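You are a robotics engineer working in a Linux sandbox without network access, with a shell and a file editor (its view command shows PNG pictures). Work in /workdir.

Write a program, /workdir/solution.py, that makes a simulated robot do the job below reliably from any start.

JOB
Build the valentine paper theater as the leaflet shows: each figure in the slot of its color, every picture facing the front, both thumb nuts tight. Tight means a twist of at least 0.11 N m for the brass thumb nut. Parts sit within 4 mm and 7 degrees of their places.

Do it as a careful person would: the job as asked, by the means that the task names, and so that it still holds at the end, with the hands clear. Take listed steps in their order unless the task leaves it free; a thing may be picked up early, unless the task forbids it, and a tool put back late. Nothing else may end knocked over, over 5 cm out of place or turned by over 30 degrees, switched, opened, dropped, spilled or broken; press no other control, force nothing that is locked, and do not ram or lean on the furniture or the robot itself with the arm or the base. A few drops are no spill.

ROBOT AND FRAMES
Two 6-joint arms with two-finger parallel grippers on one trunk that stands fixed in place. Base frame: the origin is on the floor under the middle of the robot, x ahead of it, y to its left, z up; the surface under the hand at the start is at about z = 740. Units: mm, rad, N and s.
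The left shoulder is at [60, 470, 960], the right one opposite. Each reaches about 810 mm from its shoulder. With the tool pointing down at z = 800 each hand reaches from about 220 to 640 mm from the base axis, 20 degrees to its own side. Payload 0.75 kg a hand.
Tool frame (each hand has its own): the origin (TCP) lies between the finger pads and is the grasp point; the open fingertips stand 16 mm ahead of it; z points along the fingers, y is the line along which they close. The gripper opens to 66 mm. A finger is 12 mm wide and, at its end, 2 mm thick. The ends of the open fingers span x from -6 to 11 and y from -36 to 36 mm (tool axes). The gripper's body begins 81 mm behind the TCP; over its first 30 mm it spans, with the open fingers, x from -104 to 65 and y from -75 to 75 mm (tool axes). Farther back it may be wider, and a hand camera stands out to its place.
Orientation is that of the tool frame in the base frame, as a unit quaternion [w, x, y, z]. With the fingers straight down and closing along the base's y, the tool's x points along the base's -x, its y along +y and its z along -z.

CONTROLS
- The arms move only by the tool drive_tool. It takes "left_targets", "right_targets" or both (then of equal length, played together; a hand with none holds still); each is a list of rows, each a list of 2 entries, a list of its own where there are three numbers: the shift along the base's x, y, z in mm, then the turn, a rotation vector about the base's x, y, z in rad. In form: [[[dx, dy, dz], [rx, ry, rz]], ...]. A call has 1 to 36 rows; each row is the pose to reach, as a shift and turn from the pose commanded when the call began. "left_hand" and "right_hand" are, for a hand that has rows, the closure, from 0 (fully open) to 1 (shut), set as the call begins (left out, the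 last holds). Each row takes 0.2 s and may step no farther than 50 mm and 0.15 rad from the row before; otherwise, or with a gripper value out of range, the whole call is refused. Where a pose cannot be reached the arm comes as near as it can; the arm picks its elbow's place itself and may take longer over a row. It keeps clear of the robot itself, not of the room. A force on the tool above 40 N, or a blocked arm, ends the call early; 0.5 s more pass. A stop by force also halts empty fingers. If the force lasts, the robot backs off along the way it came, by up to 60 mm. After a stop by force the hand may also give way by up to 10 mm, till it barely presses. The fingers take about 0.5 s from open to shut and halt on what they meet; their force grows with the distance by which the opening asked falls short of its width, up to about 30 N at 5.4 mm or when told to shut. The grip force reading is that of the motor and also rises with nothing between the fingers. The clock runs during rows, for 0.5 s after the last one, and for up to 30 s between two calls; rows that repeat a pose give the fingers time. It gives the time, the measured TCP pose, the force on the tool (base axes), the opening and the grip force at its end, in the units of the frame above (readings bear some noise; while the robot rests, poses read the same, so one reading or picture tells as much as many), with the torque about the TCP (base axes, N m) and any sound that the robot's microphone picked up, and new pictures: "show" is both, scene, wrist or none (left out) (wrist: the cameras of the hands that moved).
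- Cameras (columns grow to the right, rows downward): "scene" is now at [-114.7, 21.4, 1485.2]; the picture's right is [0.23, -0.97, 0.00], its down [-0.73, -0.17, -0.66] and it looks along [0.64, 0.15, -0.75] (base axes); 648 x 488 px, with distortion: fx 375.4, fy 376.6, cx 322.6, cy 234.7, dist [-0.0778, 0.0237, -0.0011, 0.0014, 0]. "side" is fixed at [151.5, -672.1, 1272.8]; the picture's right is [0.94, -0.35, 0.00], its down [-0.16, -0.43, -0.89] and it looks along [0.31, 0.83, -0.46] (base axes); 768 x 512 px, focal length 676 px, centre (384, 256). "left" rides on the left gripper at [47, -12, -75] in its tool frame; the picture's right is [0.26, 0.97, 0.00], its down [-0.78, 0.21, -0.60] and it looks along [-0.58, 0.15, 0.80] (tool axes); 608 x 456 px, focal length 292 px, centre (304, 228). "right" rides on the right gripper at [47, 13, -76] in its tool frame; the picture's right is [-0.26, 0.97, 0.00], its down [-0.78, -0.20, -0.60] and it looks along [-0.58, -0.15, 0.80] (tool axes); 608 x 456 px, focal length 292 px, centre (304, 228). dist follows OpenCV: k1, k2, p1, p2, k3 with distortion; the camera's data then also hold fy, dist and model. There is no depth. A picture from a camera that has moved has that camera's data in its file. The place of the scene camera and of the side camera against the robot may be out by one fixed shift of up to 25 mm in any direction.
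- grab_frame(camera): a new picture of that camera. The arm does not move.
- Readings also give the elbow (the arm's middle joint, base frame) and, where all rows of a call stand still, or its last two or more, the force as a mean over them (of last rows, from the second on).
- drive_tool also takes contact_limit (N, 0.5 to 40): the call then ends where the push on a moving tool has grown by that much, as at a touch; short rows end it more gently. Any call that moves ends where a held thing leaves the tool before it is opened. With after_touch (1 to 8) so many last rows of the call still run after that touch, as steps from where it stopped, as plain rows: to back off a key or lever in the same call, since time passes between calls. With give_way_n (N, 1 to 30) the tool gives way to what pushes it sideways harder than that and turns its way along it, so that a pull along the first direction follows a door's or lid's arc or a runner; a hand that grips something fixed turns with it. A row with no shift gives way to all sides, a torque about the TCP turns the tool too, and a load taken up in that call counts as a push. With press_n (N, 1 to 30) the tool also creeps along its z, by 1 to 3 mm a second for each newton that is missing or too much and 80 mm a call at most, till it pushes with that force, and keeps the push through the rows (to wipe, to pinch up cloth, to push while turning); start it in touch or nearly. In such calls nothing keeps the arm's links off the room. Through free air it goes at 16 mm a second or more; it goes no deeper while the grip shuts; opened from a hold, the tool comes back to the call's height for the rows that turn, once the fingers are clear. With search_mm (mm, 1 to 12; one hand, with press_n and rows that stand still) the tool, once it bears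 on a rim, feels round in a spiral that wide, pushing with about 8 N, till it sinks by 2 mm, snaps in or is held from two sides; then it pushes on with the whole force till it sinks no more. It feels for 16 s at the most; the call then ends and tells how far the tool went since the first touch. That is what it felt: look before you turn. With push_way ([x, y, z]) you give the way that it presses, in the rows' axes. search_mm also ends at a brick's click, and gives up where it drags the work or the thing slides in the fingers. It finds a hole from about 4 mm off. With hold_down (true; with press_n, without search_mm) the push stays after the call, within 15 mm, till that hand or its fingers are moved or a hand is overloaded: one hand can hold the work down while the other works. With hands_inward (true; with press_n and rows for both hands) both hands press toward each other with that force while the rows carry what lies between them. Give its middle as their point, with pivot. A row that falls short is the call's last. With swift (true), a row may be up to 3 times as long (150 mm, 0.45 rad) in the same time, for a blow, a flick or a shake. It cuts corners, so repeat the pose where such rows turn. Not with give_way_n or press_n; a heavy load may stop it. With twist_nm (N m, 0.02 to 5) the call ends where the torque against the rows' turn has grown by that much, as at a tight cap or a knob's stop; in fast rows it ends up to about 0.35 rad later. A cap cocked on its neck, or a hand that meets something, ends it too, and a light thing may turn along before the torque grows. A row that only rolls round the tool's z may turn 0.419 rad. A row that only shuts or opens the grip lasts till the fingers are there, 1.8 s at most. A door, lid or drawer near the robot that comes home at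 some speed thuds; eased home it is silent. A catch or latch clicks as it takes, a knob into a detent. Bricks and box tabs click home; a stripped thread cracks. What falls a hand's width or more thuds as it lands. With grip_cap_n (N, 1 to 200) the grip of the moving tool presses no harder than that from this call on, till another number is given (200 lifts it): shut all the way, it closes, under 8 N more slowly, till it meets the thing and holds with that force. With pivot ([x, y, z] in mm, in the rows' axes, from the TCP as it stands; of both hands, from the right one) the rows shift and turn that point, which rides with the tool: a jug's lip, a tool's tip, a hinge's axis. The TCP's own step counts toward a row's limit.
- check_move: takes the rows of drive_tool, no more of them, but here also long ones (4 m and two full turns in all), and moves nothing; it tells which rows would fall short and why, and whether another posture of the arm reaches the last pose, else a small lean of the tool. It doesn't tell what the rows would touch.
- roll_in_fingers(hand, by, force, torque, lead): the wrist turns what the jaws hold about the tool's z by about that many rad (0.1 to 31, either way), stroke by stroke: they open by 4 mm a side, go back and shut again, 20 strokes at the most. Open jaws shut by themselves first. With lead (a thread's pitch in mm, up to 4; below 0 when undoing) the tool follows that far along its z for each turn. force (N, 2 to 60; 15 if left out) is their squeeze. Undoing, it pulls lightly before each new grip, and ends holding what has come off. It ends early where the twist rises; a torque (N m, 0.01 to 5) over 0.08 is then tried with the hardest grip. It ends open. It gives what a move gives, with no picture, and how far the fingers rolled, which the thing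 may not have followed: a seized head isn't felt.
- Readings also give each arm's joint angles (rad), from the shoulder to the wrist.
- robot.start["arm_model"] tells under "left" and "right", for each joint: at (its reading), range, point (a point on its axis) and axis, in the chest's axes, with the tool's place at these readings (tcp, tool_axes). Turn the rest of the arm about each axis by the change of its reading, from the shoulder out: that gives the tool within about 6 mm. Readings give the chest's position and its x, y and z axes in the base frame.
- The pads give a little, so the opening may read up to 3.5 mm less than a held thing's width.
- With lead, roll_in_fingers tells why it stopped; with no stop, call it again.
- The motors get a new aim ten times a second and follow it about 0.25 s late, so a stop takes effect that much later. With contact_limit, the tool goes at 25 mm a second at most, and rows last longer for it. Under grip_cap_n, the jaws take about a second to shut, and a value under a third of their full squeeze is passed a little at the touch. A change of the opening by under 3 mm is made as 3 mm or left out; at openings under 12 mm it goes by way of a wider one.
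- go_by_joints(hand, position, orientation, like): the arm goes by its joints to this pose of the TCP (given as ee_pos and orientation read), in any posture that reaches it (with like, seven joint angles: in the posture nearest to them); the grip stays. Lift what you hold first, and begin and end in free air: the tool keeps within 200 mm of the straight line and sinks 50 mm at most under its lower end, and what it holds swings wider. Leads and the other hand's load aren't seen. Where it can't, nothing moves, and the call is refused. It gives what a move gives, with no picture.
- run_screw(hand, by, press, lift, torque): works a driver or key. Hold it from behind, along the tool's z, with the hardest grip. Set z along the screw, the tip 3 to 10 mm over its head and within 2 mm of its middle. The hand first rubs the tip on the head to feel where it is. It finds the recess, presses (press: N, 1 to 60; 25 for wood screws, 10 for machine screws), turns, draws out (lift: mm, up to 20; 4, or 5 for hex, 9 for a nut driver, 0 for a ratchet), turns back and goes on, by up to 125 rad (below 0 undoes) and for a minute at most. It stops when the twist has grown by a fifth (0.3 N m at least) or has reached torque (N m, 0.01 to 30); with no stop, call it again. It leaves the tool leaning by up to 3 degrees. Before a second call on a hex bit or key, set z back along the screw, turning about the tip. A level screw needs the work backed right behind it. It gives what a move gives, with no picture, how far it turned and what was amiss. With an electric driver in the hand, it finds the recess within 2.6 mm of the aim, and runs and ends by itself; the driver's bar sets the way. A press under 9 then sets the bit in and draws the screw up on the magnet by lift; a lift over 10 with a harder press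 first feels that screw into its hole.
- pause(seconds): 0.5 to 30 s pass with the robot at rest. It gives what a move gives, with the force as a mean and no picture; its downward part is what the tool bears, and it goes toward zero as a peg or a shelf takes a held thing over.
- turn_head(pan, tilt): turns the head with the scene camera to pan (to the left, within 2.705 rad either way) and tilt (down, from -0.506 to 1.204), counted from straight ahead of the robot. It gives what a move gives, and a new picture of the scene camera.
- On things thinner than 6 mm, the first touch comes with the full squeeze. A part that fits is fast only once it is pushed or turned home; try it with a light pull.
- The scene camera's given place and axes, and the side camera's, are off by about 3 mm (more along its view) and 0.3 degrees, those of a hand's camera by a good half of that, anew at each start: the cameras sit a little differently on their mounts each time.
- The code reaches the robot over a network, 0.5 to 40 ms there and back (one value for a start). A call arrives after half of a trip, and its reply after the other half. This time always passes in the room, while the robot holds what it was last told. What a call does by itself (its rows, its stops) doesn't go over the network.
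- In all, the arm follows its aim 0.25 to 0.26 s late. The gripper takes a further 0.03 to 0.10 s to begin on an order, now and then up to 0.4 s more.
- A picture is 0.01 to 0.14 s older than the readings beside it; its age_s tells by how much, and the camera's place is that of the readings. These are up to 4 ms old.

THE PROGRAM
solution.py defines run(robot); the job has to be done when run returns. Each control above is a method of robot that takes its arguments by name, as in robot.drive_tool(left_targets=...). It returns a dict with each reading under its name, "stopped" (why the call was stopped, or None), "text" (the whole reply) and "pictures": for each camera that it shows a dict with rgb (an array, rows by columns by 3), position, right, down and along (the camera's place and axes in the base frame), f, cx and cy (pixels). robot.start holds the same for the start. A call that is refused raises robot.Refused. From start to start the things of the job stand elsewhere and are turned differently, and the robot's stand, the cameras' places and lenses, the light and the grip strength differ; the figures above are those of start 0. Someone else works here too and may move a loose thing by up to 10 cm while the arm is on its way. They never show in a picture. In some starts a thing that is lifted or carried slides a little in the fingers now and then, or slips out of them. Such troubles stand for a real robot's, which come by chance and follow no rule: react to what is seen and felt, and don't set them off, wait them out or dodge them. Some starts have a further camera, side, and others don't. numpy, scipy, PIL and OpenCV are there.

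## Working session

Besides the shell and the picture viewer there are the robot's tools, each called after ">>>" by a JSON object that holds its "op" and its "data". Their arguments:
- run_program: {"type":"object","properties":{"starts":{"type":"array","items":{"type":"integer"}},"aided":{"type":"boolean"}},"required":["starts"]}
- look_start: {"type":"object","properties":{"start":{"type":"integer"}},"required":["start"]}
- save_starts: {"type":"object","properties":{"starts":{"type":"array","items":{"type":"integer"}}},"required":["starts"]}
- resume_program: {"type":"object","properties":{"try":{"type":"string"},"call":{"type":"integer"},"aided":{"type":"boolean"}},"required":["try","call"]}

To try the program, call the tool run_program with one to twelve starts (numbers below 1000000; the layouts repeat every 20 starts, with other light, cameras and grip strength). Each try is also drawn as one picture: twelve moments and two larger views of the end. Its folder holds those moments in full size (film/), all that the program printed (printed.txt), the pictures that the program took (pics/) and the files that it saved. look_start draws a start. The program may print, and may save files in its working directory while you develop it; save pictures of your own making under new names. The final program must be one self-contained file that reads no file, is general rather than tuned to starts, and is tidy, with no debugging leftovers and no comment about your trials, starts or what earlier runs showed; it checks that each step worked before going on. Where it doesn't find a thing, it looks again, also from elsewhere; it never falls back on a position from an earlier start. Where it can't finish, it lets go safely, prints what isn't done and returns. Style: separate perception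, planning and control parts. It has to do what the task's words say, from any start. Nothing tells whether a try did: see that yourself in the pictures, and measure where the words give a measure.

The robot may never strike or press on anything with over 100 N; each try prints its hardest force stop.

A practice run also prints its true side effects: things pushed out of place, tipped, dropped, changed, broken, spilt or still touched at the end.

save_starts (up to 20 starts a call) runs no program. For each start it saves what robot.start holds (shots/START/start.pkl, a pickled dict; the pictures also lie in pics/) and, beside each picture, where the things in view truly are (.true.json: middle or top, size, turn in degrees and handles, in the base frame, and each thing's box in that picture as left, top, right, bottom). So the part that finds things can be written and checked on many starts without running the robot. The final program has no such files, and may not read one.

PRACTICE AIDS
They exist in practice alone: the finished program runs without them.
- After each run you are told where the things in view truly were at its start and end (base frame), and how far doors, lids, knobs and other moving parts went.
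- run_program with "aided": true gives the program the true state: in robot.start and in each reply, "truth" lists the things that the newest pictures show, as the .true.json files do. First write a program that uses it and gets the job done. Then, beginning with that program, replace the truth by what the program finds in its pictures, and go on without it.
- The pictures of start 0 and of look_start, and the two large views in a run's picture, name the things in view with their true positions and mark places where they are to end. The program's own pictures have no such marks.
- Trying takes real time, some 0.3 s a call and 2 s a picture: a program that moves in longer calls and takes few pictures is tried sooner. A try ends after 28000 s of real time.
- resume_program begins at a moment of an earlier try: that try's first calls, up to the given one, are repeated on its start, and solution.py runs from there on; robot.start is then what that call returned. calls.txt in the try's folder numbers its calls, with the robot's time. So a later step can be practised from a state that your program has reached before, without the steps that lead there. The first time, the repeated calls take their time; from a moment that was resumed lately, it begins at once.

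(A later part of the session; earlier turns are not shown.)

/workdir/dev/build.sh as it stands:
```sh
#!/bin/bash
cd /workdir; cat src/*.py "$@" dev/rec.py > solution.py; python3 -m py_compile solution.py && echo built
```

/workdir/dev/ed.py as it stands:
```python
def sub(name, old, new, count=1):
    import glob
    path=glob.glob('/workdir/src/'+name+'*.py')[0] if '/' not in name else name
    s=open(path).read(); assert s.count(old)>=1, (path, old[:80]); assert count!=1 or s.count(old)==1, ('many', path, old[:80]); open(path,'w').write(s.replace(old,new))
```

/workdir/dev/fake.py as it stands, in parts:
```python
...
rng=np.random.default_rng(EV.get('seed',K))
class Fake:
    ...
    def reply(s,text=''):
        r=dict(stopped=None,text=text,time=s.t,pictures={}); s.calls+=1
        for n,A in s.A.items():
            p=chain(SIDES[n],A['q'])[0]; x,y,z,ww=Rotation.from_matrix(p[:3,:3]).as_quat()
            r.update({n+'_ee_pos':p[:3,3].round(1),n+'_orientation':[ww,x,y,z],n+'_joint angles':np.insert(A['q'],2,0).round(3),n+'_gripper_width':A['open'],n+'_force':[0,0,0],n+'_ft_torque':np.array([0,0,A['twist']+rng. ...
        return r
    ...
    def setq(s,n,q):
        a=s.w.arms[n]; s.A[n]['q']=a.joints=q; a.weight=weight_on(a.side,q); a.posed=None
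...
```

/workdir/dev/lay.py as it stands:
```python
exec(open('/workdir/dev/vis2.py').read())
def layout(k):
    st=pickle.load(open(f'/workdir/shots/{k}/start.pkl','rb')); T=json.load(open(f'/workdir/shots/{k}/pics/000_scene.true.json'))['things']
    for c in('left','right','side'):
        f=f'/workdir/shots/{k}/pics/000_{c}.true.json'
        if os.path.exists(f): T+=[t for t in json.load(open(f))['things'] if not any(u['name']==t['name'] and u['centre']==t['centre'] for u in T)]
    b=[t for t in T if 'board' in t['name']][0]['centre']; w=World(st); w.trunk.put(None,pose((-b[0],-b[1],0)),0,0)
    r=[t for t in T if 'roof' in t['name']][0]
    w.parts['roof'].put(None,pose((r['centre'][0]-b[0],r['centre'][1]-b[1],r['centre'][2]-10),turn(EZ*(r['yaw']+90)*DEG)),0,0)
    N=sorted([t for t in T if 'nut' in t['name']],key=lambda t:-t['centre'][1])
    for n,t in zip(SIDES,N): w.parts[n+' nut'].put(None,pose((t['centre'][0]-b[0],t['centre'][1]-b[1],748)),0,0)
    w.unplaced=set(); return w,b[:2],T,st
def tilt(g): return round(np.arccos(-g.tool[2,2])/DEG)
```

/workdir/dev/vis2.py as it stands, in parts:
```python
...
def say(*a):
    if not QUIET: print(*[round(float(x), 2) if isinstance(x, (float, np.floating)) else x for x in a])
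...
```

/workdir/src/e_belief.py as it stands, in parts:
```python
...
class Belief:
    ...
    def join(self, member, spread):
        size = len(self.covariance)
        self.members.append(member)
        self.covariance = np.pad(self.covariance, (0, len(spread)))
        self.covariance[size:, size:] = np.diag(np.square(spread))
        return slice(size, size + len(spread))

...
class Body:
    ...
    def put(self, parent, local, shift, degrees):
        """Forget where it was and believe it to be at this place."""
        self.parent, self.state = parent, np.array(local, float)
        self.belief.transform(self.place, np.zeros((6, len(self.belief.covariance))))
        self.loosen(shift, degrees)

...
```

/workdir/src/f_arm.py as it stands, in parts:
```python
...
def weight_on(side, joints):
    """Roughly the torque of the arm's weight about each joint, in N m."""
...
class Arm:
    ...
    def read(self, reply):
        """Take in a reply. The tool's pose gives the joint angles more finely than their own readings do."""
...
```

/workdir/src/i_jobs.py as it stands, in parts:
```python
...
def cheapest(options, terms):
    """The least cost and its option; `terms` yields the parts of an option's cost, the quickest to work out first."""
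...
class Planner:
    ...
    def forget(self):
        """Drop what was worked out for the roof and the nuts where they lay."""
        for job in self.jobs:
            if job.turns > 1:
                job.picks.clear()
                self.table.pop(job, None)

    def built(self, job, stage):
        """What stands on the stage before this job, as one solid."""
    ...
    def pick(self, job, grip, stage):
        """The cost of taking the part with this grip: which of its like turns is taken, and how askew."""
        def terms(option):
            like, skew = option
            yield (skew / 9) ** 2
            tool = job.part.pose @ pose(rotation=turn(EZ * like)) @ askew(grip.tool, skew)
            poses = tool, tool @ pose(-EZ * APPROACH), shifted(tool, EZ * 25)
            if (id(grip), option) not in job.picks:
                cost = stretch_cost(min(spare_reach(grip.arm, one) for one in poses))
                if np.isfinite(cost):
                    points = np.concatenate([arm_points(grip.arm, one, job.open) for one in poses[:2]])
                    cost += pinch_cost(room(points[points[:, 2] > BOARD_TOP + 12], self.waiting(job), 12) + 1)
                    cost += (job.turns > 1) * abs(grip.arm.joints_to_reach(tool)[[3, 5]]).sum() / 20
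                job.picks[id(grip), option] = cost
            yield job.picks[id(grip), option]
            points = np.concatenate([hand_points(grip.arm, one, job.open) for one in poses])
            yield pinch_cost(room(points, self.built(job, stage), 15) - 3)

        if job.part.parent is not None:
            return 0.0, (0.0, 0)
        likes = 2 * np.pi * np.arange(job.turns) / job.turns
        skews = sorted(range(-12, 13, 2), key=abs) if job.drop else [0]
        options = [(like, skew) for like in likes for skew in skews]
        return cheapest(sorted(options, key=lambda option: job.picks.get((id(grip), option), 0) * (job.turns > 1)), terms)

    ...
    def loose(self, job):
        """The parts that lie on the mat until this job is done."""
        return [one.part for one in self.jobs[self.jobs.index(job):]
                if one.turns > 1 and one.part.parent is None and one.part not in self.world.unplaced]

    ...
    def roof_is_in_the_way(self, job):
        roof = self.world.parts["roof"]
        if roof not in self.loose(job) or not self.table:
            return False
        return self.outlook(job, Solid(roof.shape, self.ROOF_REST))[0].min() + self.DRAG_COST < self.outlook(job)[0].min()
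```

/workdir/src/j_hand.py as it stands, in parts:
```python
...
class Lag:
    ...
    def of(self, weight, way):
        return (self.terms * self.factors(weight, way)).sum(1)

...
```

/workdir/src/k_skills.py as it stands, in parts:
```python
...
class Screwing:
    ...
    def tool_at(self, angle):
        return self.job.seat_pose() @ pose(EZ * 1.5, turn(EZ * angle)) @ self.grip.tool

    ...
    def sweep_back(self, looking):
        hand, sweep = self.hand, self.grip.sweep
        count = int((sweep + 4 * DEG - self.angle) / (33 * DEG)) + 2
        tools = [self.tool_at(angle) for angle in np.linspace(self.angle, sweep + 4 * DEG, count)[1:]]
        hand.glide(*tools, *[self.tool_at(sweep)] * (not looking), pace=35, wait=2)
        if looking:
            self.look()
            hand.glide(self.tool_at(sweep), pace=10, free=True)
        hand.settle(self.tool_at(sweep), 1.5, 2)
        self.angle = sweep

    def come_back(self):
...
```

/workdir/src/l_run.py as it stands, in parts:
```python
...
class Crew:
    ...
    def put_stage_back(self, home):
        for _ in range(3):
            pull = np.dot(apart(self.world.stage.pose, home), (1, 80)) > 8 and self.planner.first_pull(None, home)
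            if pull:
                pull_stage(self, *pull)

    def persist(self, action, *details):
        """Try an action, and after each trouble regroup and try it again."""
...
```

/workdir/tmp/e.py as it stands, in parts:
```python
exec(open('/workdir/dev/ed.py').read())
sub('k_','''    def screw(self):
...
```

```bash
cd /workdir && cat dev/fake.py; ls runs | tail -30; df -h . | tail -1; free -m
```

```text
"""python dev/fake.py LAYOUT [events]: run solution.py on a crude stand-in robot. events: dict as text."""
import sys,os,runpy,copy
exec(open('/workdir/dev/lay.py').read())
K=int(sys.argv[1]); EV=eval(sys.argv[2]) if len(sys.argv)>2 else {}
rng=np.random.default_rng(EV.get('seed',K))
class Fake:
    class Refused(Exception): pass
    def __init__(s):
        s.w,b,T,st=layout(K%20); w=s.w; s.t=0; s.jobs={j.part:j for j in leaflet(w)}; s.lag=Lag(); s.A={}; s.warned=set(); s.calls=0
        for n,a in w.arms.items():
            a.state[3:9]=rng.normal(size=6)*np.array([15,12,12,45,30,45])*1e-3; a.state[:3]=rng.normal(size=3)*2
            s.A[n]=dict(cmd=a.reading.copy(),q=a.joints.copy(),cq=a.joints.copy(),way=np.zeros(6),open=66.,held=None,twist=0.,wind=0.)
        s.cams={n:given_pose(p) for n,p in st['pictures'].items()}; s.lens={n:{k:p[k] for k in('f','cx','cy')} for n,p in st['pictures'].items()}
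        s.size={n:p['rgb'].shape for n,p in st['pictures'].items()}; s.mount={n:a.camera.state.copy() for n,a in w.arms.items()}
        for a in w.arms.values(): a.camera.state=a.camera.state@step(rng.normal(size=6)*six_spreads(1,0.15))
        s.headtrue=w.trunk.pose@shifted(s.cams['scene'],rng.normal(size=3)*10); s.engaged={}; s.thread={}; s.tight={}; s.lifts={}
        s.start=s.reply(); s.start['pictures']={n:s.picture(n) for n in('scene','left','right')}
    def picture(s,n):
        w=s.w; drawn=w.drawn(); given=s.cams['scene'] if n=='scene' else chain(w.arms[n].side,s.A[n]['q'])[0]@s.mount[n]
        if n!='scene':
            for f,side in zip(w.fingers,(1,-1)): f.put(w.arms[n],pose((0,side*s.A[n]['open']/2,0)),0,0)
            drawn=drawn+w.fingers
        v=View(dict(rgb=np.zeros(s.size[n],np.uint8),**s.lens[n]),Cam(s.headtrue if n=='scene' else w.arms[n].camera.pose))
        v.f*=2; v.centre=v.centre*2+0.5; v.width*=2; v.height*=2
        d=Drawing(v,drawn); im=cv2.resize(d.colours.astype(np.float32)[d.face],None,fx=.5,fy=.5,interpolation=cv2.INTER_AREA)
        im=np.clip(cv2.GaussianBlur(im,(0,0),0.6)+rng.normal(size=im.shape)*2,0,255).astype(np.uint8)
        return dict(rgb=im,position=given[:3,3],right=given[:3,0],down=given[:3,1],along=given[:3,2],**s.lens[n])
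    def reply(s,text=''):
        r=dict(stopped=None,text=text,time=s.t,pictures={}); s.calls+=1
        for n,A in s.A.items():
            p=chain(SIDES[n],A['q'])[0]; x,y,z,ww=Rotation.from_matrix(p[:3,:3]).as_quat()
            r.update({n+'_ee_pos':p[:3,3].round(1),n+'_orientation':[ww,x,y,z],n+'_joint angles':np.insert(A['q'],2,0).round(3),n+'_gripper_width':A['open'],n+'_force':[0,0,0],n+'_ft_torque':np.array([0,0,A['twist']+rng.normal()*0.025])})
        return r
    def grab_frame(s,camera): return dict(pictures={camera:s.picture(camera)})
    def turn_head(s,pan,tilt): return dict(s.reply(),pictures={'scene':s.picture('scene')})
    def go_by_joints(s,hand,position,orientation,like):
        ww,x,y,z=orientation; s.row(hand,pose(position,Rotation.from_quat([x,y,z,ww]).as_matrix())); s.t+=2; return s.reply()
    def setq(s,n,q):
        a=s.w.arms[n]; s.A[n]['q']=a.joints=q; a.weight=weight_on(a.side,q); a.posed=None
    def force_pose(s,n,tool): s.setq(n,s.w.arms[n].joints_to_reach(tool))
    def warn(s,*a):
        if a[:3] not in s.warned: s.warned.add(a[:3]); print('  FAKE call',s.calls,*a,flush=True)
    def row(s,n,cmd):
        A,w=s.A[n],s.w; a=w.arms[n]; before=a.pose; cq=joints_for(a.side,cmd)
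        if np.linalg.norm(cmd[:3,3]-cmd[:3,2]*HAND-SHOULDER*(1,a.side,1))>605.5 or (cq<JOINT_LOW).any() or (cq>JOINT_HIGH).any(): s.warn('REACH',n,s.calls,cq); return False
        if np.abs(cq-A['cq']).max()>0.7: s.warn('JUMP',n,s.calls,cq-A['cq'])
        moved=np.abs(cq-A['cq']).max()>1e-6
        A['way']=np.clip(A['way']+(cq-A['cq'])/0.004,-1,1); A['cq'],A['cmd']=cq,cmd
        if moved: s.setq(n,cq+s.lag.of(weight_on(a.side,cq),A['way'])+rng.normal(size=6)*0.0006)
        p=A['held']; A['twist']=0.
        if p is w.stage:
            S=a.pose@A['rel']; w.stage.state=pose((*S[:2,3],STAGE_TOP),turn(EZ*heading(S)))
            if not Planner.stands_free(Planner,w.stage.pose,[w.board]+[q for q in w.parts.values() if q.parent is None],0): s.warn('STAGE HITS','','')
        elif p is not None and p in s.thread:
            d=-heading(a.pose@inverse(before)); j=s.jobs[p]; A['twist']=0.07
            s.thread[p]-=d/2/np.pi
            if s.thread[p]<0: A['wind']=min(A['wind']-s.thread[p]*2*np.pi*0.76,0.42); s.thread[p]=0; A['twist']+=A['wind']; s.tight[p.name]=round(A['wind'],2)
            p.state=j.seat_on_base@pose(EZ*s.thread[p])
            off=np.linalg.norm((apply(a.pose,PAD)-p.pose[:3,3])[:2])
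            if off>7: s.warn('NUT OFF',n,'',off)
        elif p is not None:
            j=s.jobs[p]; like=min((pose(rotation=turn(EZ*2*np.pi*k/j.turns)) for k in range(j.turns)),key=lambda l:apart(p.pose@l,j.seat_pose())[1]); E=inverse(j.seat_pose())@p.pose@like; e=E[:3,3]
            if np.linalg.norm(e[:2])<10 and e[2]<j.depth:
                if not s.engaged.get(p) and np.abs(e[:2]).max()<(1.5 if j.turns>1 else 0.7): s.engaged[p]=True
                fix=np.r_[-e[:2],max(0,j.thread-e[2])] if s.engaged.get(p) else EZ*(j.depth-e[2])
                s.force_pose(n,shifted(a.pose,j.seat_pose()[:3,:3]@fix))
            elif e[2]>j.depth+3 or np.linalg.norm(e[:2])>10: s.engaged[p]=False
            if p.name in EV.get('slide',{}) and p.pose[2,3]>A['z0']+20: p.state=pose(PAD)@step(np.array(EV['slide'].pop(p.name))*(1,1,1,DEG,DEG,DEG))@pose(-PAD)@p.state; s.warn('SLIDE',p.name,'')
            if p.name in EV.get('drop',{}) and p.pose[2,3]>A['z0']+20:
                s.warn('DROP',p.name,''); A['held']=None; A['open']=0.; p.put(None,eval(EV['drop'].pop(p.name)),0,0)
        for name in list(EV.get('move',{})):
            b=w.stage if name=='stage' else w.parts[name]
            if np.linalg.norm(b.pose[:3,3]-a.pose[:3,3])<EV['move'][name][3]:
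                x,y,yaw,_=EV['move'].pop(name); b.state=shifted(turned(b.state,EZ*yaw*DEG),(x,y,0)); s.warn('MOVE',name,'')
        pts=arm_points(a,a.pose,A['open']); carried=A['held'] if A['held'] is not w.stage and A['held'] not in s.thread else None
        for b in w.drawn():
            if b is not A['held'] and not (A['held'] is w.stage and b.rides_on(w.stage)):
                r=room(pts,[b],1)
                if r<-1 and not (b is w.stage and A['open']<17 and r>-7): s.warn('TOUCH',n,b.name,round(r,1))
                if carried and not s.engaged.get(carried) and carried.pose[2,3]>A['z0']+16 and room(load_points(carried,carried.pose),[b],1)<-2 and apart(carried.pose,s.jobs[carried].seat_pose())[0]>s.jobs[carried].depth+3: s.warn('LOAD',carried.name,b.name)
        o=w.other(a); d=cKDTree(arm_points(o,o.pose,s.A[o.name]['open'])).query(pts,distance_upper_bound=12)[0].min()
        if d<10: s.warn('ARMS','','',d)
        return True
    def grip(s,n,width):
        A,w=s.A[n],s.w; a=w.arms[n]; p=A['held']
        if p is not None and width>A['open']:
            A['held']=None; A['wind']=0
            if p is not w.stage and p not in s.thread:
                j=s.jobs[p]
                if s.engaged.get(p): p.put(j.base,j.seat_on_base@pose(EZ*(j.thread or EV.get('stuck',{}).pop(p.name,0))),0,0); s.thread.update({p:6.2} if j.thread else {})
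                else: p.put(None,p.pose,0,0); print('  FAKE let go',p.name,six(p.pose))
        if A['held'] is None and width<A['open']:
            line=apply(a.pose,[PAD+EY*y+(dx,0,dz) for y in np.arange(-A['open']/2,A['open']/2,0.5) for dx,dz in((0,0),(0,4),(0,7.5))])
            for p in list(w.parts.values())[::-1]+[w.stage]:
                if room(line,[p],1)<0.3 and width<1:
                    j=s.jobs.get(p); by_stage=p is w.stage or (p.name.endswith('wall') and p.parent is w.stage and a.pose[2,3]<850)
                    A['open']=11.3 if by_stage else j.shut; A['held']=w.stage if by_stage else p; A['z0']=p.pose[2,3]; A['rel']=inverse(a.pose)@w.stage.pose
                    if not by_stage and p not in s.thread:
                        L=inverse(a.pose)@p.pose; ax=min([x*sg for x in np.eye(3) for sg in(1,-1)] if not j.thread else [turn(EZ*k*np.pi/90)[0] for k in range(180)],key=lambda x:-(L[:3,:3]@x)[1]); d=L[:3,:3]@ax
                        L=pose(PAD,turn(np.cross(d,EY)))@pose(-PAD)@L; L[1,3]=0; s.engaged[p]=p.parent is not None; p.put(a,L,0,0)
                    return
        if A['held'] is None: A['open']=width
    def drive_tool(s,**kw):
        text=''
        for n,A in s.A.items():
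            if n+'_targets' not in kw: continue
            rows=kw[n+'_targets']; assert 1<=len(rows)<=36; base=A['cmd'].copy(); last=base; p=A['held']
            if p is not None and p is not s.w.stage and s.jobs[p].thread and s.engaged.get(p) and p not in s.thread and abs(rows[-1][1][2])>0.1:
                s.thread[p]=6.2; p.put(s.jobs[p].base,s.jobs[p].seat_on_base@pose(EZ*6.2),0,0)
            if n+'_hand' in kw: s.grip(n,66*(1-kw[n+'_hand']))
            for sh,rv in rows:
                c=pose(base[:3,3]+sh,turn(np.array(rv))@base[:3,:3]); d=apart(last,c); last=c; assert d[0]<=50 and d[1]<=0.15,d
                s.t+=0.2
                if not s.row(n,c): text='out of reach'; break
        s.t+=0.5; return s.reply(text)
d=f'/workdir/tmp/fake{K}'; os.makedirs(d,exist_ok=True); os.chdir(d)
F=Fake(); g=runpy.run_path('/workdir/solution.py'); g['run'](F)
print('layout',K,'calls',F.calls,'time',round(F.t),'not seated:',[p.name for p,j in F.jobs.items() if p.parent is not j.base or not j.sits()],F.tight,'stage',six(F.w.stage.pose),'cpu',round(time.process_time()))
002_start3
003_start18
004_start18
005_start18
005_start38
006_start4
007_start0
007_start10
007_start2
007_start6
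008_start8
009_start4
010_start18
011_start18
012_start18
013_start18
014_start18
015_start18
016_start18
017_start18
018_start18
019_start18
020_start18
021_start18
022_start1
022_start18
/dev/vda        252G  2.9G   79G   4% /
               total        used        free      shared  buff/cache   available
Mem:            3984         336        3246          13         627        3648
Swap:              0           0           0
```

```bash
cd /workdir && ls tmp | grep fake; grep -n -A30 "JOB left nut" tmp/fake18/out.txt | cut -c1-200 | head -60
```

```text
fake1
fake18
fake6
195:372 JOB left nut left 1.82 tilt 16.0 sweep 36.0 drop 0 skew 0
196-376   approach left nut [66.    0.92] 0.9
197-378   approach left nut [65.    0.92] 0.9
198-380   closed 23 [ 0.1  0.7  0.6 -0.1  0.1  0. ] [0 0 0]
199-384   lookout [-216.84   33.22   16.69]
200-389   measure [ 0.1  0.4 21.7  0.1 -0.2 -0. ] grip [-0.1 -0.  -0.6 -0.1 -0.2  0. ] F [0 0 0] [23.    0.92] [52.    0.92] 0.89 0.89
201-392   measure [-0.2  0.  14.6  0.1 -0.  -0. ] grip [-0.1 -0.  -0.7 -0.1 -0.2  0. ] F [0 0 0] [22.   0.9] [52.    0.92] 0.89 0.89
202-393     peck [-0. -0.] [-0.09 -0.04 -2.82] [0 0 0]
203-394      lower 4.0 [-0.1  -0.09  6.03] [0 0 0]
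204-396   measure [-0.  -0.1  5.8  0.1 -0.  -0. ] grip [-0.1 -0.  -0.5 -0.2 -0.3  0.1] F [0 0 0] [26.    0.83] [52.    0.92] 0.89 0.9
205-400     stroke 0.1 height 5.9 [0.11] off [0.7 0.1 1.8] 23 [0 0 0]
206-402     nut 6.08 [64.    0.92] 0.91 stage [ 40.9   0.1 764.    0.    0.   -0. ]
207-404     stroke 0.3 height 5.7 [0.08] off [0.  0.3 1.2] 23 [0 0 0]
208-406     stroke 0.5 height 5.5 [0.08] off [0.5 0.7 1.6] 23 [0 0 0]
209-408     stroke 0.7 height 5.3 [0.1] off [0.4 0.5 0.7] 23 [0 0 0]
210-410     stroke 0.9 height 5.1 [0.07] off [0.3 0.6 1.2] 23 [0 0 0]
211-412     nut 5.24 [64.    0.92] 0.91 stage [ 41.1  -0.  764.    0.    0.   -0.1]
212-414     stroke 1.1 height 4.9 [0.04] off [0.  0.3 0.8] 23 [0 0 0]
213-416     stroke 1.3 height 4.7 [0.09] off [0.2 0.  1.1] 23 [0 0 0]
214-418     stroke 1.5 height 4.5 [0.03] off [0.4 0.2 1. ] 23 [0 0 0]
215-420     stroke 1.7 height 4.3 [0.04] off [0.1 0.2 0.9] 23 [0 0 0]
216-422     nut 4.5 [64.    0.92] 0.91 stage [ 41.1   0.  764.    0.    0.   -0. ]
217-424     stroke 1.9 height 4.1 [0.04] off [0.5 0.  1.4] 23 [0 0 0]
218-426     stroke 2.1 height 3.9 [0.07] off [0.4 0.2 0.9] 23 [0 0 0]
219-428     stroke 2.3 height 3.7 [0.06] off [0.4 0.3 1. ] 23 [0 0 0]
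220-430     stroke 2.5 height 3.5 [0.11] off [0.4 0.4 1.3] 23 [0 0 0]
221-432     nut 3.66 [64.    0.92] 0.91 stage [ 41.3   0.1 764.    0.    0.    0. ]
222-434     stroke 2.7 height 3.3 [0.09] off [0.5 0.2 1.4] 23 [0 0 0]
223-436     stroke 2.9 height 3.1 [0.08] off [0.5 0.1 1.4] 23 [0 0 0]
224-438     stroke 3.1 height 2.9 [0.11] off [0.  0.4 1.6] 23 [0 0 0]
225-440     stroke 3.3 height 2.7 [0.07] off [0.4 0.1 1.2] 23 [0 0 0]
```

```bash
cd /workdir && cat src/a_math.py; grep -n "stroke" runs/022_start18/out.txt | cut -c1-220 | head -40
```

```text
from collections import namedtuple

import cv2
import numpy as np
from scipy.spatial import cKDTree
from scipy.spatial.transform import Rotation


# ============================================================================
# Poses: 4 x 4 matrices, lengths in mm
# ============================================================================

EX, EY, EZ = np.eye(3)
DEG = np.pi / 180


def crossing(vector):
    x, y, z = vector
    return np.array([[0.0, -z, y], [z, 0.0, -x], [-y, x, 0.0]])


def turn(vector):
    angle = np.sqrt(np.dot(vector, vector)) + 1e-15
    across = crossing(vector) / angle
    return np.eye(3) + np.sin(angle) * across + (1 - np.cos(angle)) * across @ across


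def turn_vector(matrix):
    return Rotation.from_matrix(matrix[:3, :3]).as_rotvec()


def pose(position=(0, 0, 0), rotation=None):
    result = np.eye(4)
    result[:3, 3] = position
    if rotation is not None:
        result[:3, :3] = rotation
    return result


def inverse(frame):
    return pose(-frame[:3, :3].T @ frame[:3, 3], frame[:3, :3].T)


def apply(frame, points):
    return np.asarray(points, float) @ frame[:3, :3].T + frame[:3, 3]


def step(six):
    """The pose for a shift (first three) and a rotation vector (last three)."""
    return pose(six[:3], turn(six[3:]))


def as_six(frame):
    return np.r_[frame[:3, 3], turn_vector(frame)]


def adjoint(frame):
    """Takes a small step given in `frame` to the same motion given outside it."""
    rotation = frame[:3, :3]
    return np.block([[rotation, crossing(frame[:3, 3]) @ rotation], [np.zeros((3, 3)), rotation]])


def shifted(frame, shift):
    return pose(shift) @ frame


def turned(frame, vector, about=None):
    about = frame[:3, 3] if about is None else np.asarray(about, float)
    return pose(about, turn(vector)) @ pose(-about) @ frame


def between(start, end, part):
    return pose(start[:3, 3] + part * (end[:3, 3] - start[:3, 3]),
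                turn(part * turn_vector(end @ inverse(start))) @ start[:3, :3])


def apart(one, other):
    """The distance and the angle between two poses."""
    return np.linalg.norm(one[:3, 3] - other[:3, 3]), np.linalg.norm(turn_vector(inverse(one) @ other))


def unit(vector):
    return np.asarray(vector, float) / (np.linalg.norm(vector, axis=-1, keepdims=True) + 1e-12)


def heading(frame):
    return np.arctan2(frame[1, 0], frame[0, 0])


def wrapped(angle, period=2 * np.pi):
    return (angle + period / 2) % period - period / 2


195:431     stroke 0.1 [0.07 0.06] off [0.5 0.3 1. ] 23.8 [-7.2  7.4 -1.8]
197:440     stroke 0.3 [0.12 0.04 0.04 0.07] off [0.4 0.3 0.4] 22.4 [-5.9  5.  -0.1]
199:449     stroke 0.5 [0.11 0.1  0.07 0.06] off [0.4 0.8 0.4] 23.6 [-6.8  6.6  0.7]
201:458     stroke 0.7 [0.1  0.09 0.05 0.07] off [0.6 0.3 0.9] 22.2 [-8.6  7.2  0.1]
203:467     stroke 0.9 [0.07 0.08 0.07 0.08] off [0.5 0.6 0.6] 23.8 [-9.1  6.7 -0.3]
205:477     stroke 1.1 [0.15 0.07 0.07 0.07 0.07] off [0.4 0.4 0.7] 22.4 [-7.8  6.8  0.7]
207:488     stroke 1.3 [0.11 0.12 0.13 0.1 ] off [0.7 0.6 0.2] 23.6 [-6.7  6.5 -1.1]
209:497     stroke 1.5 [0.09 0.04 0.05 0.05] off [0.4 0.6 0.3] 22.2 [-7.8  6.8 -0.3]
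211:506     stroke 1.7 [0.09 0.03 0.07 0.05] off [0.3 0.4 0.4] 23.6 [-8.5  7.1 -0.5]
213:515     stroke 1.9 [0.06 0.09 0.11 0.04] off [0.5 0.6 0.7] 22.4 [-8.2  7.1  0.1]
215:524     stroke 2.1 [0.08 0.07 0.08 0.06] off [0.4 0.5 0.2] 23.6 [-8.8  8.  -0.1]
217:533     stroke 2.3 [0.09 0.09 0.07 0.06] off [0.3 0.9 0.6] 22.4 [-4.6  4.   1.2]
219:542     stroke 2.5 [0.1  0.1  0.06 0.09] off [0.2 0.5 0.8] 23.6 [-8.1  6.4  0. ]
221:552     stroke 2.7 [0.08 0.09 0.08 0.08] off [0.4 0.6 0.7] 22.4 [-4.5  3.2  1.2]
223:561     stroke 2.9 [0.11 0.08 0.06 0.06] off [0.2 0.4 0.3] 23.6 [-6.2  4.3  0.9]
225:570     stroke 3.1 [0.11 0.09 0.08 0.08] off [0.3 0.5 0.2] 22.4 [-5.4  5.5  0.5]
227:579     stroke 3.3 [0.1  0.07 0.07 0.06] off [0.6 0.4 0.5] 23.6 [-8.2  7.7 -0.1]
229:588     stroke 3.5 [0.07 0.07 0.07 0.05] off [0.9 0.7 0.5] 22.2 [-6.9  6.4  0.5]
231:597     stroke 3.7 [0.07 0.03 0.07 0.07] off [0.5 1.3 0.1] 23.6 [-7.7  6.2  0.6]
233:606     stroke 3.9 [0.06 0.04 0.01 0.07] off [0.3 0.7 0.6] 22.4 [-7.8  6.8 -0.2]
235:615     stroke 4.1 [0.07 0.05 0.06 0.08] off [0.2 0.6 0.5] 23.6 [-6.   4.2  0.1]
237:624     stroke 4.3 [ 0.1   0.03 -0.    0.05] off [0.4 1.4 0.3] 22.4 [-7.7  6.9  0.4]
239:633     stroke 4.5 [0.09 0.08 0.07 0.06] off [0.3 0.5 1. ] 23.6 [-8.9  7.9 -0.2]
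241:642     stroke 4.7 [0.07 0.07 0.07 0.11] off [0.6 0.6 0.5] 22.4 [-5.4  5.4  0.5]
243:651     stroke 4.9 [0.1  0.05 0.09 0.15] off [0.3 0.9 0.3] 23.6 [-6.1  4.3  0.3]
245:660     stroke 5.1 [0.08 0.07 0.08 0.03] off [0.7 0.6 0.4] 22.2 [-8.6  8.  -0.1]
247:669     stroke 5.3 [0.05 0.05 0.05 0.07] off [0.4 0.3 0.6] 23.6 [-7.5  6.5  0.8]
249:678     stroke 5.5 [0.08 0.05 0.06 0.07] off [0.4 0.8 0.2] 22.2 [-8.6  7.9  0.1]
251:687     stroke 5.7 [0.11 0.08 0.02 0.06] off [0.4 0.6 0.4] 23.6 [-5.6  4.4 -0.5]
253:696     stroke 5.9 [0.08 0.04 0.07 0.05] off [0.7 0.6 0.3] 22.2 [-6.9  6.5 -0.1]
255:705     stroke 6.1 [0.05 0.05 0.08 0.05] off [0.1 0.8 0.6] 23.6 [-5.1  6.2  1.2]
257:714     stroke 6.3 [0.11 0.07 0.05 0.04] off [0.8 1.1 0.5] 22.2 [-7.8  7.5 -0.3]
259:727     stroke 6.5 [0.11 0.17 0.25 0.26 0.18 0.13 0.39] off [0.4 1.2 1.3] 22.2 [-2.1  2.4 -0.8]
261:735     stroke 6.61 [-0.    0.45  0.49] off [0.1 1.2 0.8] 22.4 [ 6.2 -6.5  0.1]
263:745     stroke 6.76 [0.21 0.19 0.03 0.44 0.51] off [1.  0.8 0.7] 22.6 [-2.9  0.2  4.2]
276:776     stroke 0.2 [0.09 0.08 0.09 0.08] off [0.8 0.3 1.3] 22.4 [ 4.1  4.3 -3.3]
278:790     stroke 0.6 [0.1  0.09 0.11 0.04 0.06 0.06 0.06 0.04] off [1.1 0.4 1.1] 22.2 [ 7.2  6.4 -0.9]
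280:804     stroke 1.0 [0.1  0.09 0.08 0.1  0.08 0.03 0.07 0.05] off [0.6 0.8 0.6] 22.2 [ 4.3  3.6 -0.8]
282:818     stroke 1.4 [0.05 0.09 0.09 0.06 0.08 0.09 0.11 0.08] off [1.6 0.6 0.2] 22.2 [ 4.8  3.5 -1.9]
284:833     stroke 1.8 [0.11 0.13 0.12 0.08 0.08 0.05 0.04 0.08] off [1.2 0.9 0.3] 22.0 [2.9 4.3 0.4]
```

```bash
cd /workdir && grep -A70 "JOB right nut" tmp/fake18/out.txt | grep -E "stroke|JOB" | cut -c1-200 | head -40; grep -E "stroke|JOB.*nut" tmp/fake6/out.txt | cut -c1-160 | tail -32
```

```text
503 JOB right nut right 0.71 tilt 0.0 sweep 144.0 drop 0 skew 0
526     stroke 0.4 height 5.6 [0.03] off [0.3 0.  1.4] 23 [0 0 0]
534     stroke 1.2 height 4.8 [0.04] off [0.4 0.1 0.9] 23 [0 0 0]
542     stroke 2.0 height 4.0 [0.06] off [0.3 0.1 2.8] 23 [0 0 0]
550     stroke 2.8 height 3.2 [0.09] off [0.1 0.  3.1] 23 [0 0 0]
558     stroke 3.6 height 2.4 [0.07] off [0.2 0.3 4.2] 23 [0 0 0]
566     stroke 4.4 height 1.6 [0.11] off [0.3 0.  5.3] 23 [0 0 0]
574     stroke 5.2 height 0.8 [0.09] off [0.1 0.1 5.3] 23 [0 0 0]
591     stroke 6.0 height 0.0 [0.09 0.07 0.02 0.07 0.05 0.09 0.08 0.07 0.1  0.09 0.04] off [1.  0.8 9.8] 23 [0 0 0]
603     stroke 6.27 height 0.0 [0.08 0.07 0.05 0.06 0.32 0.4 ] off [0.6 0.7 6.2] 23 [0 0 0]
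612     stroke 6.35 height 0.0 [0.13 0.25 0.35 0.43] off [0.5 0.2 5.7] 23 [0 0 0]
619 JOB bush right 1.58 tilt 50.0 sweep 0.0 drop 0 skew 0
647 JOB heart left 0.12 tilt 38.0 sweep 0.0 drop 0 skew 0
656     stroke 5.1 height 0.9 [0.04] off [0.  0.8 1.3] 23 [0 0 0]
658     stroke 5.3 height 0.7 [0.05] off [0.2 0.2 0.6] 23 [0 0 0]
660     stroke 5.5 height 0.5 [0.06] off [0.1 0.4 1.1] 23 [0 0 0]
665     stroke 5.7 height 0.3 [0.08 0.1  0.05 0.08] off [0.4 0.6 1. ] 23 [0 0 0]
672     stroke 5.9 height 0.1 [0.06 0.08 0.06 0.11] off [0.5 0.4 1.1] 23 [0 0 0]
677     stroke 6.1 height 0.0 [0.12 0.04 0.06 0.07] off [0.9 0.4 2. ] 23 [0 0 0]
682     stroke 6.27 height 0.0 [0.09 0.08 0.39 0.37] off [0.9 0.5 2. ] 23 [0 0 0]
689     stroke 6.35 height 0.0 [0.19 0.27 0.35 0.41] off [1.5 0.7 2.8] 23 [0 0 0]
715 JOB right nut right 1.16 tilt 8.0 sweep 54.0 drop 0 skew 0
739     stroke 0.15 height 5.85 [0.07] off [0.  0.3 1.1] 23 [0 0 0]
743     stroke 0.45 height 5.55 [0.11] off [0.3 0.1 1.2] 23 [0 0 0]
745     stroke 0.75 height 5.25 [0.06] off [0.3 0.4 0.7] 23 [0 0 0]
747     stroke 1.05 height 4.95 [0.08] off [0.2 0.1 0.7] 23 [0 0 0]
751     stroke 1.35 height 4.65 [0.05] off [0.1 0.4 0.4] 23 [0 0 0]
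753     stroke 1.65 height 4.35 [0.09] off [0.1 0.1 0.5] 23 [0 0 0]
755     stroke 1.95 height 4.05 [0.06] off [0.1 0.1 1.1] 23 [0 0 0]
759     stroke 2.25 height 3.75 [0.05] off [0.2 0.1 0.6] 23 [0 0 0]
761     stroke 2.55 height 3.45 [0.12] off [0.1 0.  1.6] 23 [0 0 0]
763     stroke 2.85 height 3.15 [0.06] off [0.  0.  0.9] 23 [0 0 0]
767     stroke 3.15 height 2.85 [0.05] off [0.2 0.1 0.8] 23 [0 0 0]
769     stroke 3.45 height 2.55 [0.1] off [0.1 0.  0.9] 23 [0 0 0]
771     stroke 3.75 height 2.25 [0.08] off [0.5 0.  1.5] 23 [0 0 0]
775     stroke 4.05 height 1.95 [0.07] off [0.  0.1 0.9] 23 [0 0 0]
777     stroke 4.35 height 1.65 [0.06] off [0.4 0.5 0.5] 23 [0 0 0]
779     stroke 4.65 height 1.35 [0.09] off [0.3 0.4 0.6] 23 [0 0 0]
783     stroke 4.95 height 1.05 [0.1] off [0.2 0.2 0.7] 23 [0 0 0]
785     stroke 5.25 height 0.75 [0.06] off [0.5 0.2 1.2] 23 [0 0 0]
788     stroke 5.55 height 0.45 [0.05 0.06] off [0.3 0.2 1.5] 23 [0 0 0]
797     stroke 5.85 height 0.15 [0.04 0.11 0.03 0.04 0.08 0.09] off [0.6 0.9 0.9] 23 [0 0 0]
804     stroke 6.15 height 0.0 [0.09 0.08 0.07 0.06 0.1  0.07] off [0.7 0.6 1.1] 23 [0 0 0]
808     stroke 6.27 height 0.0 [0.1  0.31 0.33] off [0.6 0.5 3.3] 23 [0 0 0]
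817     stroke 6.35 height 0.0 [0.14 0.26 0.32 0.4 ] off [0.7 0.8 3.2] 23 [0 0 0]
```

```bash
cd /workdir && cat dev/lay.py dev/ed.py && cat > dev/e_from.py <<'EOF'


def experiment(robot):
    import os
    N, M = eval(os.environ.get('SPAN', '0,99'))
    crew = Crew(robot)
    for job in crew.planner.jobs[:N]:
        job.part.put(job.base, job.seat_on_base, *job.play); crew.world.unplaced.discard(job.part); crew.done.append(job)
    crew.persist(crew.survey)
    home = crew.world.stage.pose
    for job in crew.planner.jobs[N:M]:
        try:
            crew.persist(crew.do, job)
        except Trouble as trouble:
            print('GAVE UP', job.part.name); say('GAVE UP', job.part.name)
            try: crew.persist(crew.finish)
            except Trouble: pass
    for action in (lambda: crew.put_stage_back(home), crew.finish):
        try: crew.persist(action)
        except Trouble: pass
    missing = [job.part.name for job in crew.planner.jobs if job not in crew.done]
    print("Not done: " + ", ".join(missing) if missing else "The theater is built.")
EOF
python - <<'EOF'
s=open('/workdir/dev/fake.py').read()
s=s.replace("        s.start=s.reply();","""        for j in list(s.jobs.values())[:eval(os.environ.get('SPAN','0,99'))[0]]: j.part.put(j.base,j.seat_on_base,0,0)
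        s.start=s.reply();""")
s=s.replace("d=f'/workdir/tmp/fake{K}'","d=f'/workdir/tmp/fake{K}'+os.environ.get('TAG','')")
open('/workdir/dev/fake.py','w').write(s)
exec(open('/workdir/dev/ed.py').read())
sub('k_',"        self.angle = sweep\n","        say('     back', (hand.aim - self.tool_at(sweep))[:3, 3], (self.arm.pose - self.tool_at(sweep))[:3, 3], (self.arm.joints - hand.aimed) * 1e3, hand.way)  # dev\n        self.angle = sweep\n")
EOF
dev/build.sh dev/e_from.py; export OMP_NUM_THREADS=1 OPENBLAS_NUM_THREADS=1; time SPAN=12,13 python dev/fake.py 18; grep -E "stroke|back|nut" tmp/fake18/out.txt | cut -c1-200
```

```text
exec(open('/workdir/dev/vis2.py').read())
def layout(k):
    st=pickle.load(open(f'/workdir/shots/{k}/start.pkl','rb')); T=json.load(open(f'/workdir/shots/{k}/pics/000_scene.true.json'))['things']
    for c in('left','right','side'):
        f=f'/workdir/shots/{k}/pics/000_{c}.true.json'
        if os.path.exists(f): T+=[t for t in json.load(open(f))['things'] if not any(u['name']==t['name'] and u['centre']==t['centre'] for u in T)]
    b=[t for t in T if 'board' in t['name']][0]['centre']; w=World(st); w.trunk.put(None,pose((-b[0],-b[1],0)),0,0)
    r=[t for t in T if 'roof' in t['name']][0]
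    w.parts['roof'].put(None,pose((r['centre'][0]-b[0],r['centre'][1]-b[1],r['centre'][2]-10),turn(EZ*(r['yaw']+90)*DEG)),0,0)
    N=sorted([t for t in T if 'nut' in t['name']],key=lambda t:-t['centre'][1])
    for n,t in zip(SIDES,N): w.parts[n+' nut'].put(None,pose((t['centre'][0]-b[0],t['centre'][1]-b[1],748)),0,0)
    w.unplaced=set(); return w,b[:2],T,st
def tilt(g): return round(np.arccos(-g.tool[2,2])/DEG)
def sub(name, old, new, count=1):
    import glob
    path=glob.glob('/workdir/src/'+name+'*.py')[0] if '/' not in name else name
    s=open(path).read(); assert s.count(old)>=1, (path, old[:80]); assert count!=1 or s.count(old)==1, ('many', path, old[:80]); open(path,'w').write(s.replace(old,new))
built
  FAKE call 25 TOUCH right roof -4.0
Trouble: the fingers did not get the right nut
  FAKE let go roof [ 45.7 -73.5 887.9   0.5  -0.3  89.7]
Trouble: the fingers did not get the right nut
  FAKE let go roof [ 44.2 -72.  896.2   0.3  -1.3 179.7]
Trouble: the right nut is not on its stud
Trouble: the right nut is not on its stud
Trouble: the right nut is not on its stud
GAVE UP right nut
Not done: right nut, bush, heart
layout 18 calls 82 time 275 not seated: ['roof', 'right nut', 'bush', 'heart'] {} stage [ 41.   0. 764.   0.   0.   0.] cpu 24
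18    candidate right nut 0.93 1.63 [-133.1 -167.1  748.     0.     0.     0. ]
18    candidate right nut 0.4 0.4 [110. 150. 748.   0.   0.   0.]
18    candidate right nut 0.37 0.37 [ 44. 150. 748.   0.   0.   0.]
19 JOB right nut right 0.72 tilt 0.0 sweep 144.0 drop 0 skew 0
21   approach right nut [62.    0.92] 0.89
23   approach right nut [61.    0.92] 0.91
41     stroke 0.4 height 5.6 [0.08] off [0.2 0.3 1.4] 23 [0 0 0]
44     nut 5.96 [62.    0.92] 0.91 stage [ 41.    0.1 764.   -0.   -0.    0. ]
45      back [-0.01 -0.04 -0.05] [-0.29  0.09  0.15] [ 0.47 -0.15 -0.42  0.15  1.09  0.81] [-1.    1.   -1.    1.    0.98  1.  ]
47     stroke 1.2 height 4.8 [0.12] off [0.4 0.1 2. ] 23 [0 0 0]
50     nut 5.07 [63.    0.92] 0.91 stage [ 41.   -0.1 764.   -0.   -0.    0. ]
53      back [-0.03 -0.   -0.64] [-0.61 -0.72 -8.99] [ 0.06 15.49  0.18 -0.78  0.29 -0.18] [-0.73 -0.13 -1.   -0.16  1.   -0.52]
55 TROUBLE the fingers did not get the right nut
64    WIDE right nut 0.5 0.65 [-1.5  0.1 -0.  -0.6 -2.7 -0. ]
66 JOB right nut right 0.72 tilt 0.0 sweep 144.0 drop 0 skew 0
68     nut 4.76 [63.    0.67] 0.63 stage [ 40.9  -0.1 764.   -0.   -0.    0. ]
70     stroke 0.4 height 4.48 [0.06] off [0.2 0.1 3.3] 23 [0 0 0]
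73     nut 4.17 [63.    0.43] 0.56 stage [ 40.8  -0.4 764.   -0.   -0.    0.1]
75      back [0.1  0.13 2.08] [ 0.28 -0.48 -1.21] [-0.63  6.06  0.12 -1.17 -0.14 -0.15] [ 0.54 -1.   -1.   -1.    1.    1.  ]
77     stroke 1.2 height 3.57 [0.07] off [0.3 0.3 3.9] 23 [0 0 0]
80     nut 3.44 [62.   0.4] 0.56 stage [ 40.9  -0.4 764.   -0.   -0.   -0. ]
83      back [-0.    0.58  1.16] [ -0.8   -0.44 -10.54] [-0.2  21.48  0.68 -0.45 -0.07  0.34] [ 0.67  0.23  1.    1.   -1.    0.67]
85 TROUBLE the fingers did not get the right nut
91    WIDE right nut 0.16 0.69 [-1.1 -1.7  9.6 -0.6  1.   0.3]
96 JOB right nut right 0.71 tilt 0.0 sweep 144.0 drop 0 skew 0
98     nut 13.01 [62.    0.16] 0.62 stage [ 41.   -0.3 764.   -0.   -0.   -0. ]
98 TROUBLE the right nut is not on its stud
105    WIDE right nut 0.48 0.73 [-3.7 -0.1  0.5  0.3  1.5  0.1]
107 JOB right nut right 0.72 tilt 0.0 sweep 144.0 drop 0 skew 0
109     nut 12.54 [63.    0.24] 0.62 stage [ 41.   -0.3 764.   -0.   -0.    0. ]
109 TROUBLE the right nut is not on its stud
118 JOB right nut right 0.72 tilt 0.0 sweep 144.0 drop 0 skew 0
120     nut 12.62 [63.    0.21] 0.62 stage [ 41.   -0.3 764.   -0.    0.    0. ]
120 TROUBLE the right nut is not on its stud
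120 GAVE UP right nut
real	0m23.854s
user	0m23.666s
sys	0m0.353s
```

```bash
cd /workdir && python - <<'EOF'
exec(open('/workdir/dev/ed.py').read())
sub('/workdir/dev/fake.py',"        if moved: s.setq(n,cq+s.lag.of(weight_on(a.side,cq),A['way'])+rng.normal(size=6)*0.0006)\n",
"""        if moved:
            wt=weight_on(a.side,cq); jit=rng.normal(size=6)*0.0006; s.setq(n,np.clip(A['q'],cq+s.lag.of(wt,np.ones(6))+jit,cq+s.lag.of(wt,-np.ones(6))+jit))
""")
sub('i_',"""        return cheapest(sorted(options, key=lambda option: job.picks.get((id(grip), option), 0) * (job.turns > 1)), terms)""",
"""        if job.turns > 1:
            options.sort(key=lambda option: job.picks.get((id(grip), option), 0))
        return cheapest(options, terms)""")
sub('i_',"if roof not in self.loose(job) or not self.table:","if roof not in self.loose(job) or not self.table or np.linalg.norm((roof.pose - self.ROOF_REST)[:2, 3]) < 5:")
EOF
dev/build.sh dev/e_from.py; export OMP_NUM_THREADS=1 OPENBLAS_NUM_THREADS=1; time SPAN=12,13 python dev/fake.py 18; grep -E "stroke|back|nut" tmp/fake18/out.txt | cut -c1-200; grep -n -B2 -A12 "PARK" tmp/fake6/out.txt | cut -c1-170
```

```text
built
Not done: bush, heart
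layout 18 calls 88 time 265 not seated: ['bush', 'heart'] {'right nut': np.float64(0.28)} stage [ 41.   0. 764.   0.   0.   0.] cpu 16
18    candidate right nut 0.93 1.63 [-133.  -167.1  748.     0.     0.     0. ]
18    candidate right nut 0.4 0.4 [110. 150. 748.   0.   0.   0.]
18    candidate right nut 0.37 0.37 [ 44. 150. 748.   0.   0.   0.]
19 JOB right nut right 0.71 tilt 0.0 sweep 144.0 drop 0 skew 0
21   approach right nut [64.    0.92] 0.9
23   approach right nut [63.    0.92] 0.91
41     stroke 0.4 height 5.6 [0.09] off [0.2 0.2 0.8] 23 [0 0 0]
44     nut 5.85 [62.    0.92] 0.92 stage [ 41.   -0.2 764.    0.   -0.   -0. ]
45      back [0.01 0.02 0.01] [-0.22 -0.18 -0.25] [-0.18 -0.4   1.59  0.55 -0.31  0.52] [-1.   -0.7  -0.03  1.   -1.    1.  ]
47     stroke 1.2 height 4.8 [0.03] off [0.3 0.4 1.5] 23 [0 0 0]
50     nut 5.09 [62.    0.92] 0.89 stage [ 40.9  -0.1 764.    0.   -0.    0. ]
51      back [0.03 0.02 0.03] [0.43 0.29 1.23] [-0.55 -1.32 -1.66  1.1  -0.09  0.59] [-0.08  0.61 -1.    0.57 -0.49  1.  ]
53     stroke 2.0 height 4.0 [0.03] off [0.4 0.5 0.7] 23 [0 0 0]
56     nut 4.36 [62.    0.92] 0.91 stage [ 41.   -0.2 764.    0.   -0.    0. ]
57      back [0.   0.01 0.  ] [ 0.51 -0.61  0.13] [-1.78 -0.49  0.45  0.76 -0.14 -1.44] [-0.41 -0.69  0.55  1.   -1.    1.  ]
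59     stroke 2.8 height 3.2 [0.09] off [0.4 0.3 0.6] 23 [0 0 0]
62     nut 3.47 [64.    0.92] 0.91 stage [ 40.9  -0.1 764.    0.   -0.    0. ]
63      back [ 0.03 -0.03  0.  ] [-0.01 -0.02  0.7 ] [ 0.44 -1.97  1.2  -1.02 -0.85 -0.97] [ 1.   -0.25 -0.45 -1.   -1.    1.  ]
65     stroke 3.6 height 2.4 [0.07] off [0.7 0.5 1. ] 23 [0 0 0]
68     nut 2.7 [64.    0.92] 0.92 stage [ 40.9  -0.1 764.    0.   -0.    0. ]
69      back [ 0.  0. -0.] [-0.06 -0.13  0.62] [-0.32 -1.76  1.08  0.62 -0.2  -0.7 ] [-0.2  -0.06 -0.62  0.41 -0.41  1.  ]
71     stroke 4.4 height 1.6 [0.05] off [0.1 0.2 0.8] 23 [0 0 0]
74     nut 1.97 [63.    0.92] 0.9 stage [ 40.9   0.1 764.    0.   -0.    0. ]
75      back [ 0.02 -0.01  0.01] [-0.05  0.2   0.72] [ 0.13 -1.42  0.17  0.65 -0.33 -1.19] [-0.27  0.68 -1.    0.33  0.2   1.  ]
77     stroke 5.2 height 0.8 [0.09] off [0.5 0.7 0.5] 23 [0 0 0]
80     nut 1.17 [63.    0.92] 0.92 stage [ 40.9  -0.1 764.    0.   -0.    0.1]
81      back [ 0.01 -0.   -0.  ] [ 0.2  -0.26  0.13] [-0.86 -0.7   0.81  0.72 -0.62 -0.22] [-0.94 -1.    1.    0.19 -1.    1.  ]
92     stroke 6.0 height 0.0 [0.04 0.09 0.07 0.02 0.08 0.08 0.09 0.08 0.07 0.05 0.04] off [0.5 0.5 1.2] 23 [0 0 0]
95     nut 0.24 [62.    0.92] 0.89 stage [ 40.9  -0.1 764.    0.   -0.    0. ]
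96      back [ 0.02 -0.01  0.01] [ 0.06 -0.06  0.61] [-0.19 -1.25  0.24  0.18  0.03  0.18] [-0.81  0.09 -1.    0.77 -0.09  1.  ]
102     stroke 6.27 height 0.0 [0.1  0.06 0.08 0.03 0.31 0.39] off [0.9 0.6 3. ] 23 [0 0 0]
104     nut 0.09 [63.    0.92] 0.91 stage [ 40.8   0.  764.    0.   -0.   -0. ]
105      back [ 0.08 -0.1   0.01] [ 0.42 -0.42  0.74] [-1.09 -1.39  0.05  0.59  0.13 -0.22] [-0.28 -0.26 -0.34  0.1  -0.4   1.  ]
108     stroke 6.33 height 0.0 [0.16 0.27 0.33] off [0.4 0.6 3.5] 23 [0 0 0]
110     nut 0.03 [63.    0.92] 0.91 stage [ 40.9  -0.1 764.    0.   -0.    0. ]
17-18    candidate right nut 0.34 0.34 [-58. 252. 748.   0.   0.   0.]
18-19 glance [111.    0.9] [78.    0.91] [11.    0.92] [14.   0.9]
19:19 PARK ROOF
20-21   approach roof [550.     0.92] 0.91
21-23   approach roof [524.     0.92] 0.91
22-25   closed 43 [ 0.1 -0.1  0.6  0.  -0.  -0. ] [0 0 0]
23-31   put down [-107.9    0.6  755.1    0.     0.3   -0.1] (np.int64(542), np.float64(0.9218018527185162))
24:31 PARK ROOF
25-33   approach roof [539.     0.92] 0.91
26-35   approach roof [526.     0.92] 0.91
27-40   closed 43 [-2.   0.5 -2.1  0.   0.   0. ] [0 0 0]
28-49   put down [-108.3    0.   754.6   -0.    -0.1   -0.2] (np.int64(539), np.float64(0.9218563181114076))
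29-49 PULL left [-24.1  80.1  12.3   0.  140.    0. ] [ -3. -30. 764.   0.   0. -12.]
30-56   at handle [ 0.3 -0.2 -0.2  0.  -0.  -0.1] [0 0 0]
31-57   gripped 11.3
32-60   pulled [-0.1  0.3  0.   0.   0.  -0.1] 0.91 0.84 [0 0 0] 11.3
33-64   stage at [ -3.2 -28.7 764.    0.   -0.  -12. ]
34-64 JOB mail box right 0.22 tilt 38.0 sweep 0.0 drop 0 skew 0
35-68   approach mail box [94.    0.86] 0.9
36-70   approach mail box [101.     0.87] 0.89
real	0m16.050s
user	0m16.007s
sys	0m0.140s
```

```bash
cd /workdir && export OMP_NUM_THREADS=1 OPENBLAS_NUM_THREADS=1; echo "import resource;print('rss',resource.getrusage(0).ru_maxrss//1024)" >> dev/fake.py; (python dev/fake.py 6 > tmp/f6.txt 2>&1 &); python dev/fake.py 1 > tmp/f1.txt 2>&1; sleep 30; cat tmp/f1.txt tmp/f6.txt
```

```text
  FAKE let go roof [-108.4    0.1  754.3    0.1   -0.1 -179.9]
Trouble: the green flat does not sit at its place
Trouble: the green flat does not go in
  FAKE call 493 TOUCH right stage -1.1
  FAKE call 521 TOUCH left red flat -1.3
The theater is built.
layout 1 calls 529 time 1283 not seated: [] {'left nut': np.float64(0.37), 'right nut': np.float64(0.37)} stage [ 41.7   0.2 764.    0.    0.   -0.1] cpu 167
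rss 170
  FAKE let go roof [-108.4    0.3  754.3   -0.1    0.2   -0.1]
  FAKE call 31 TOUCH left stage -7.9
  FAKE call 59 TOUCH right stage -7.3
  FAKE call 75 TOUCH left puppy -1.5
  FAKE call 90 TOUCH left left wall -2.7
  FAKE call 459 TOUCH right red flat -1.3
  FAKE call 603 TOUCH left red flat -1.5
The theater is built.
layout 6 calls 619 time 1484 not seated: [] {'left nut': np.float64(0.37), 'right nut': np.float64(0.37)} stage [ 40.9   0.1 764.    0.    0.    0.1] cpu 150
rss 170
```

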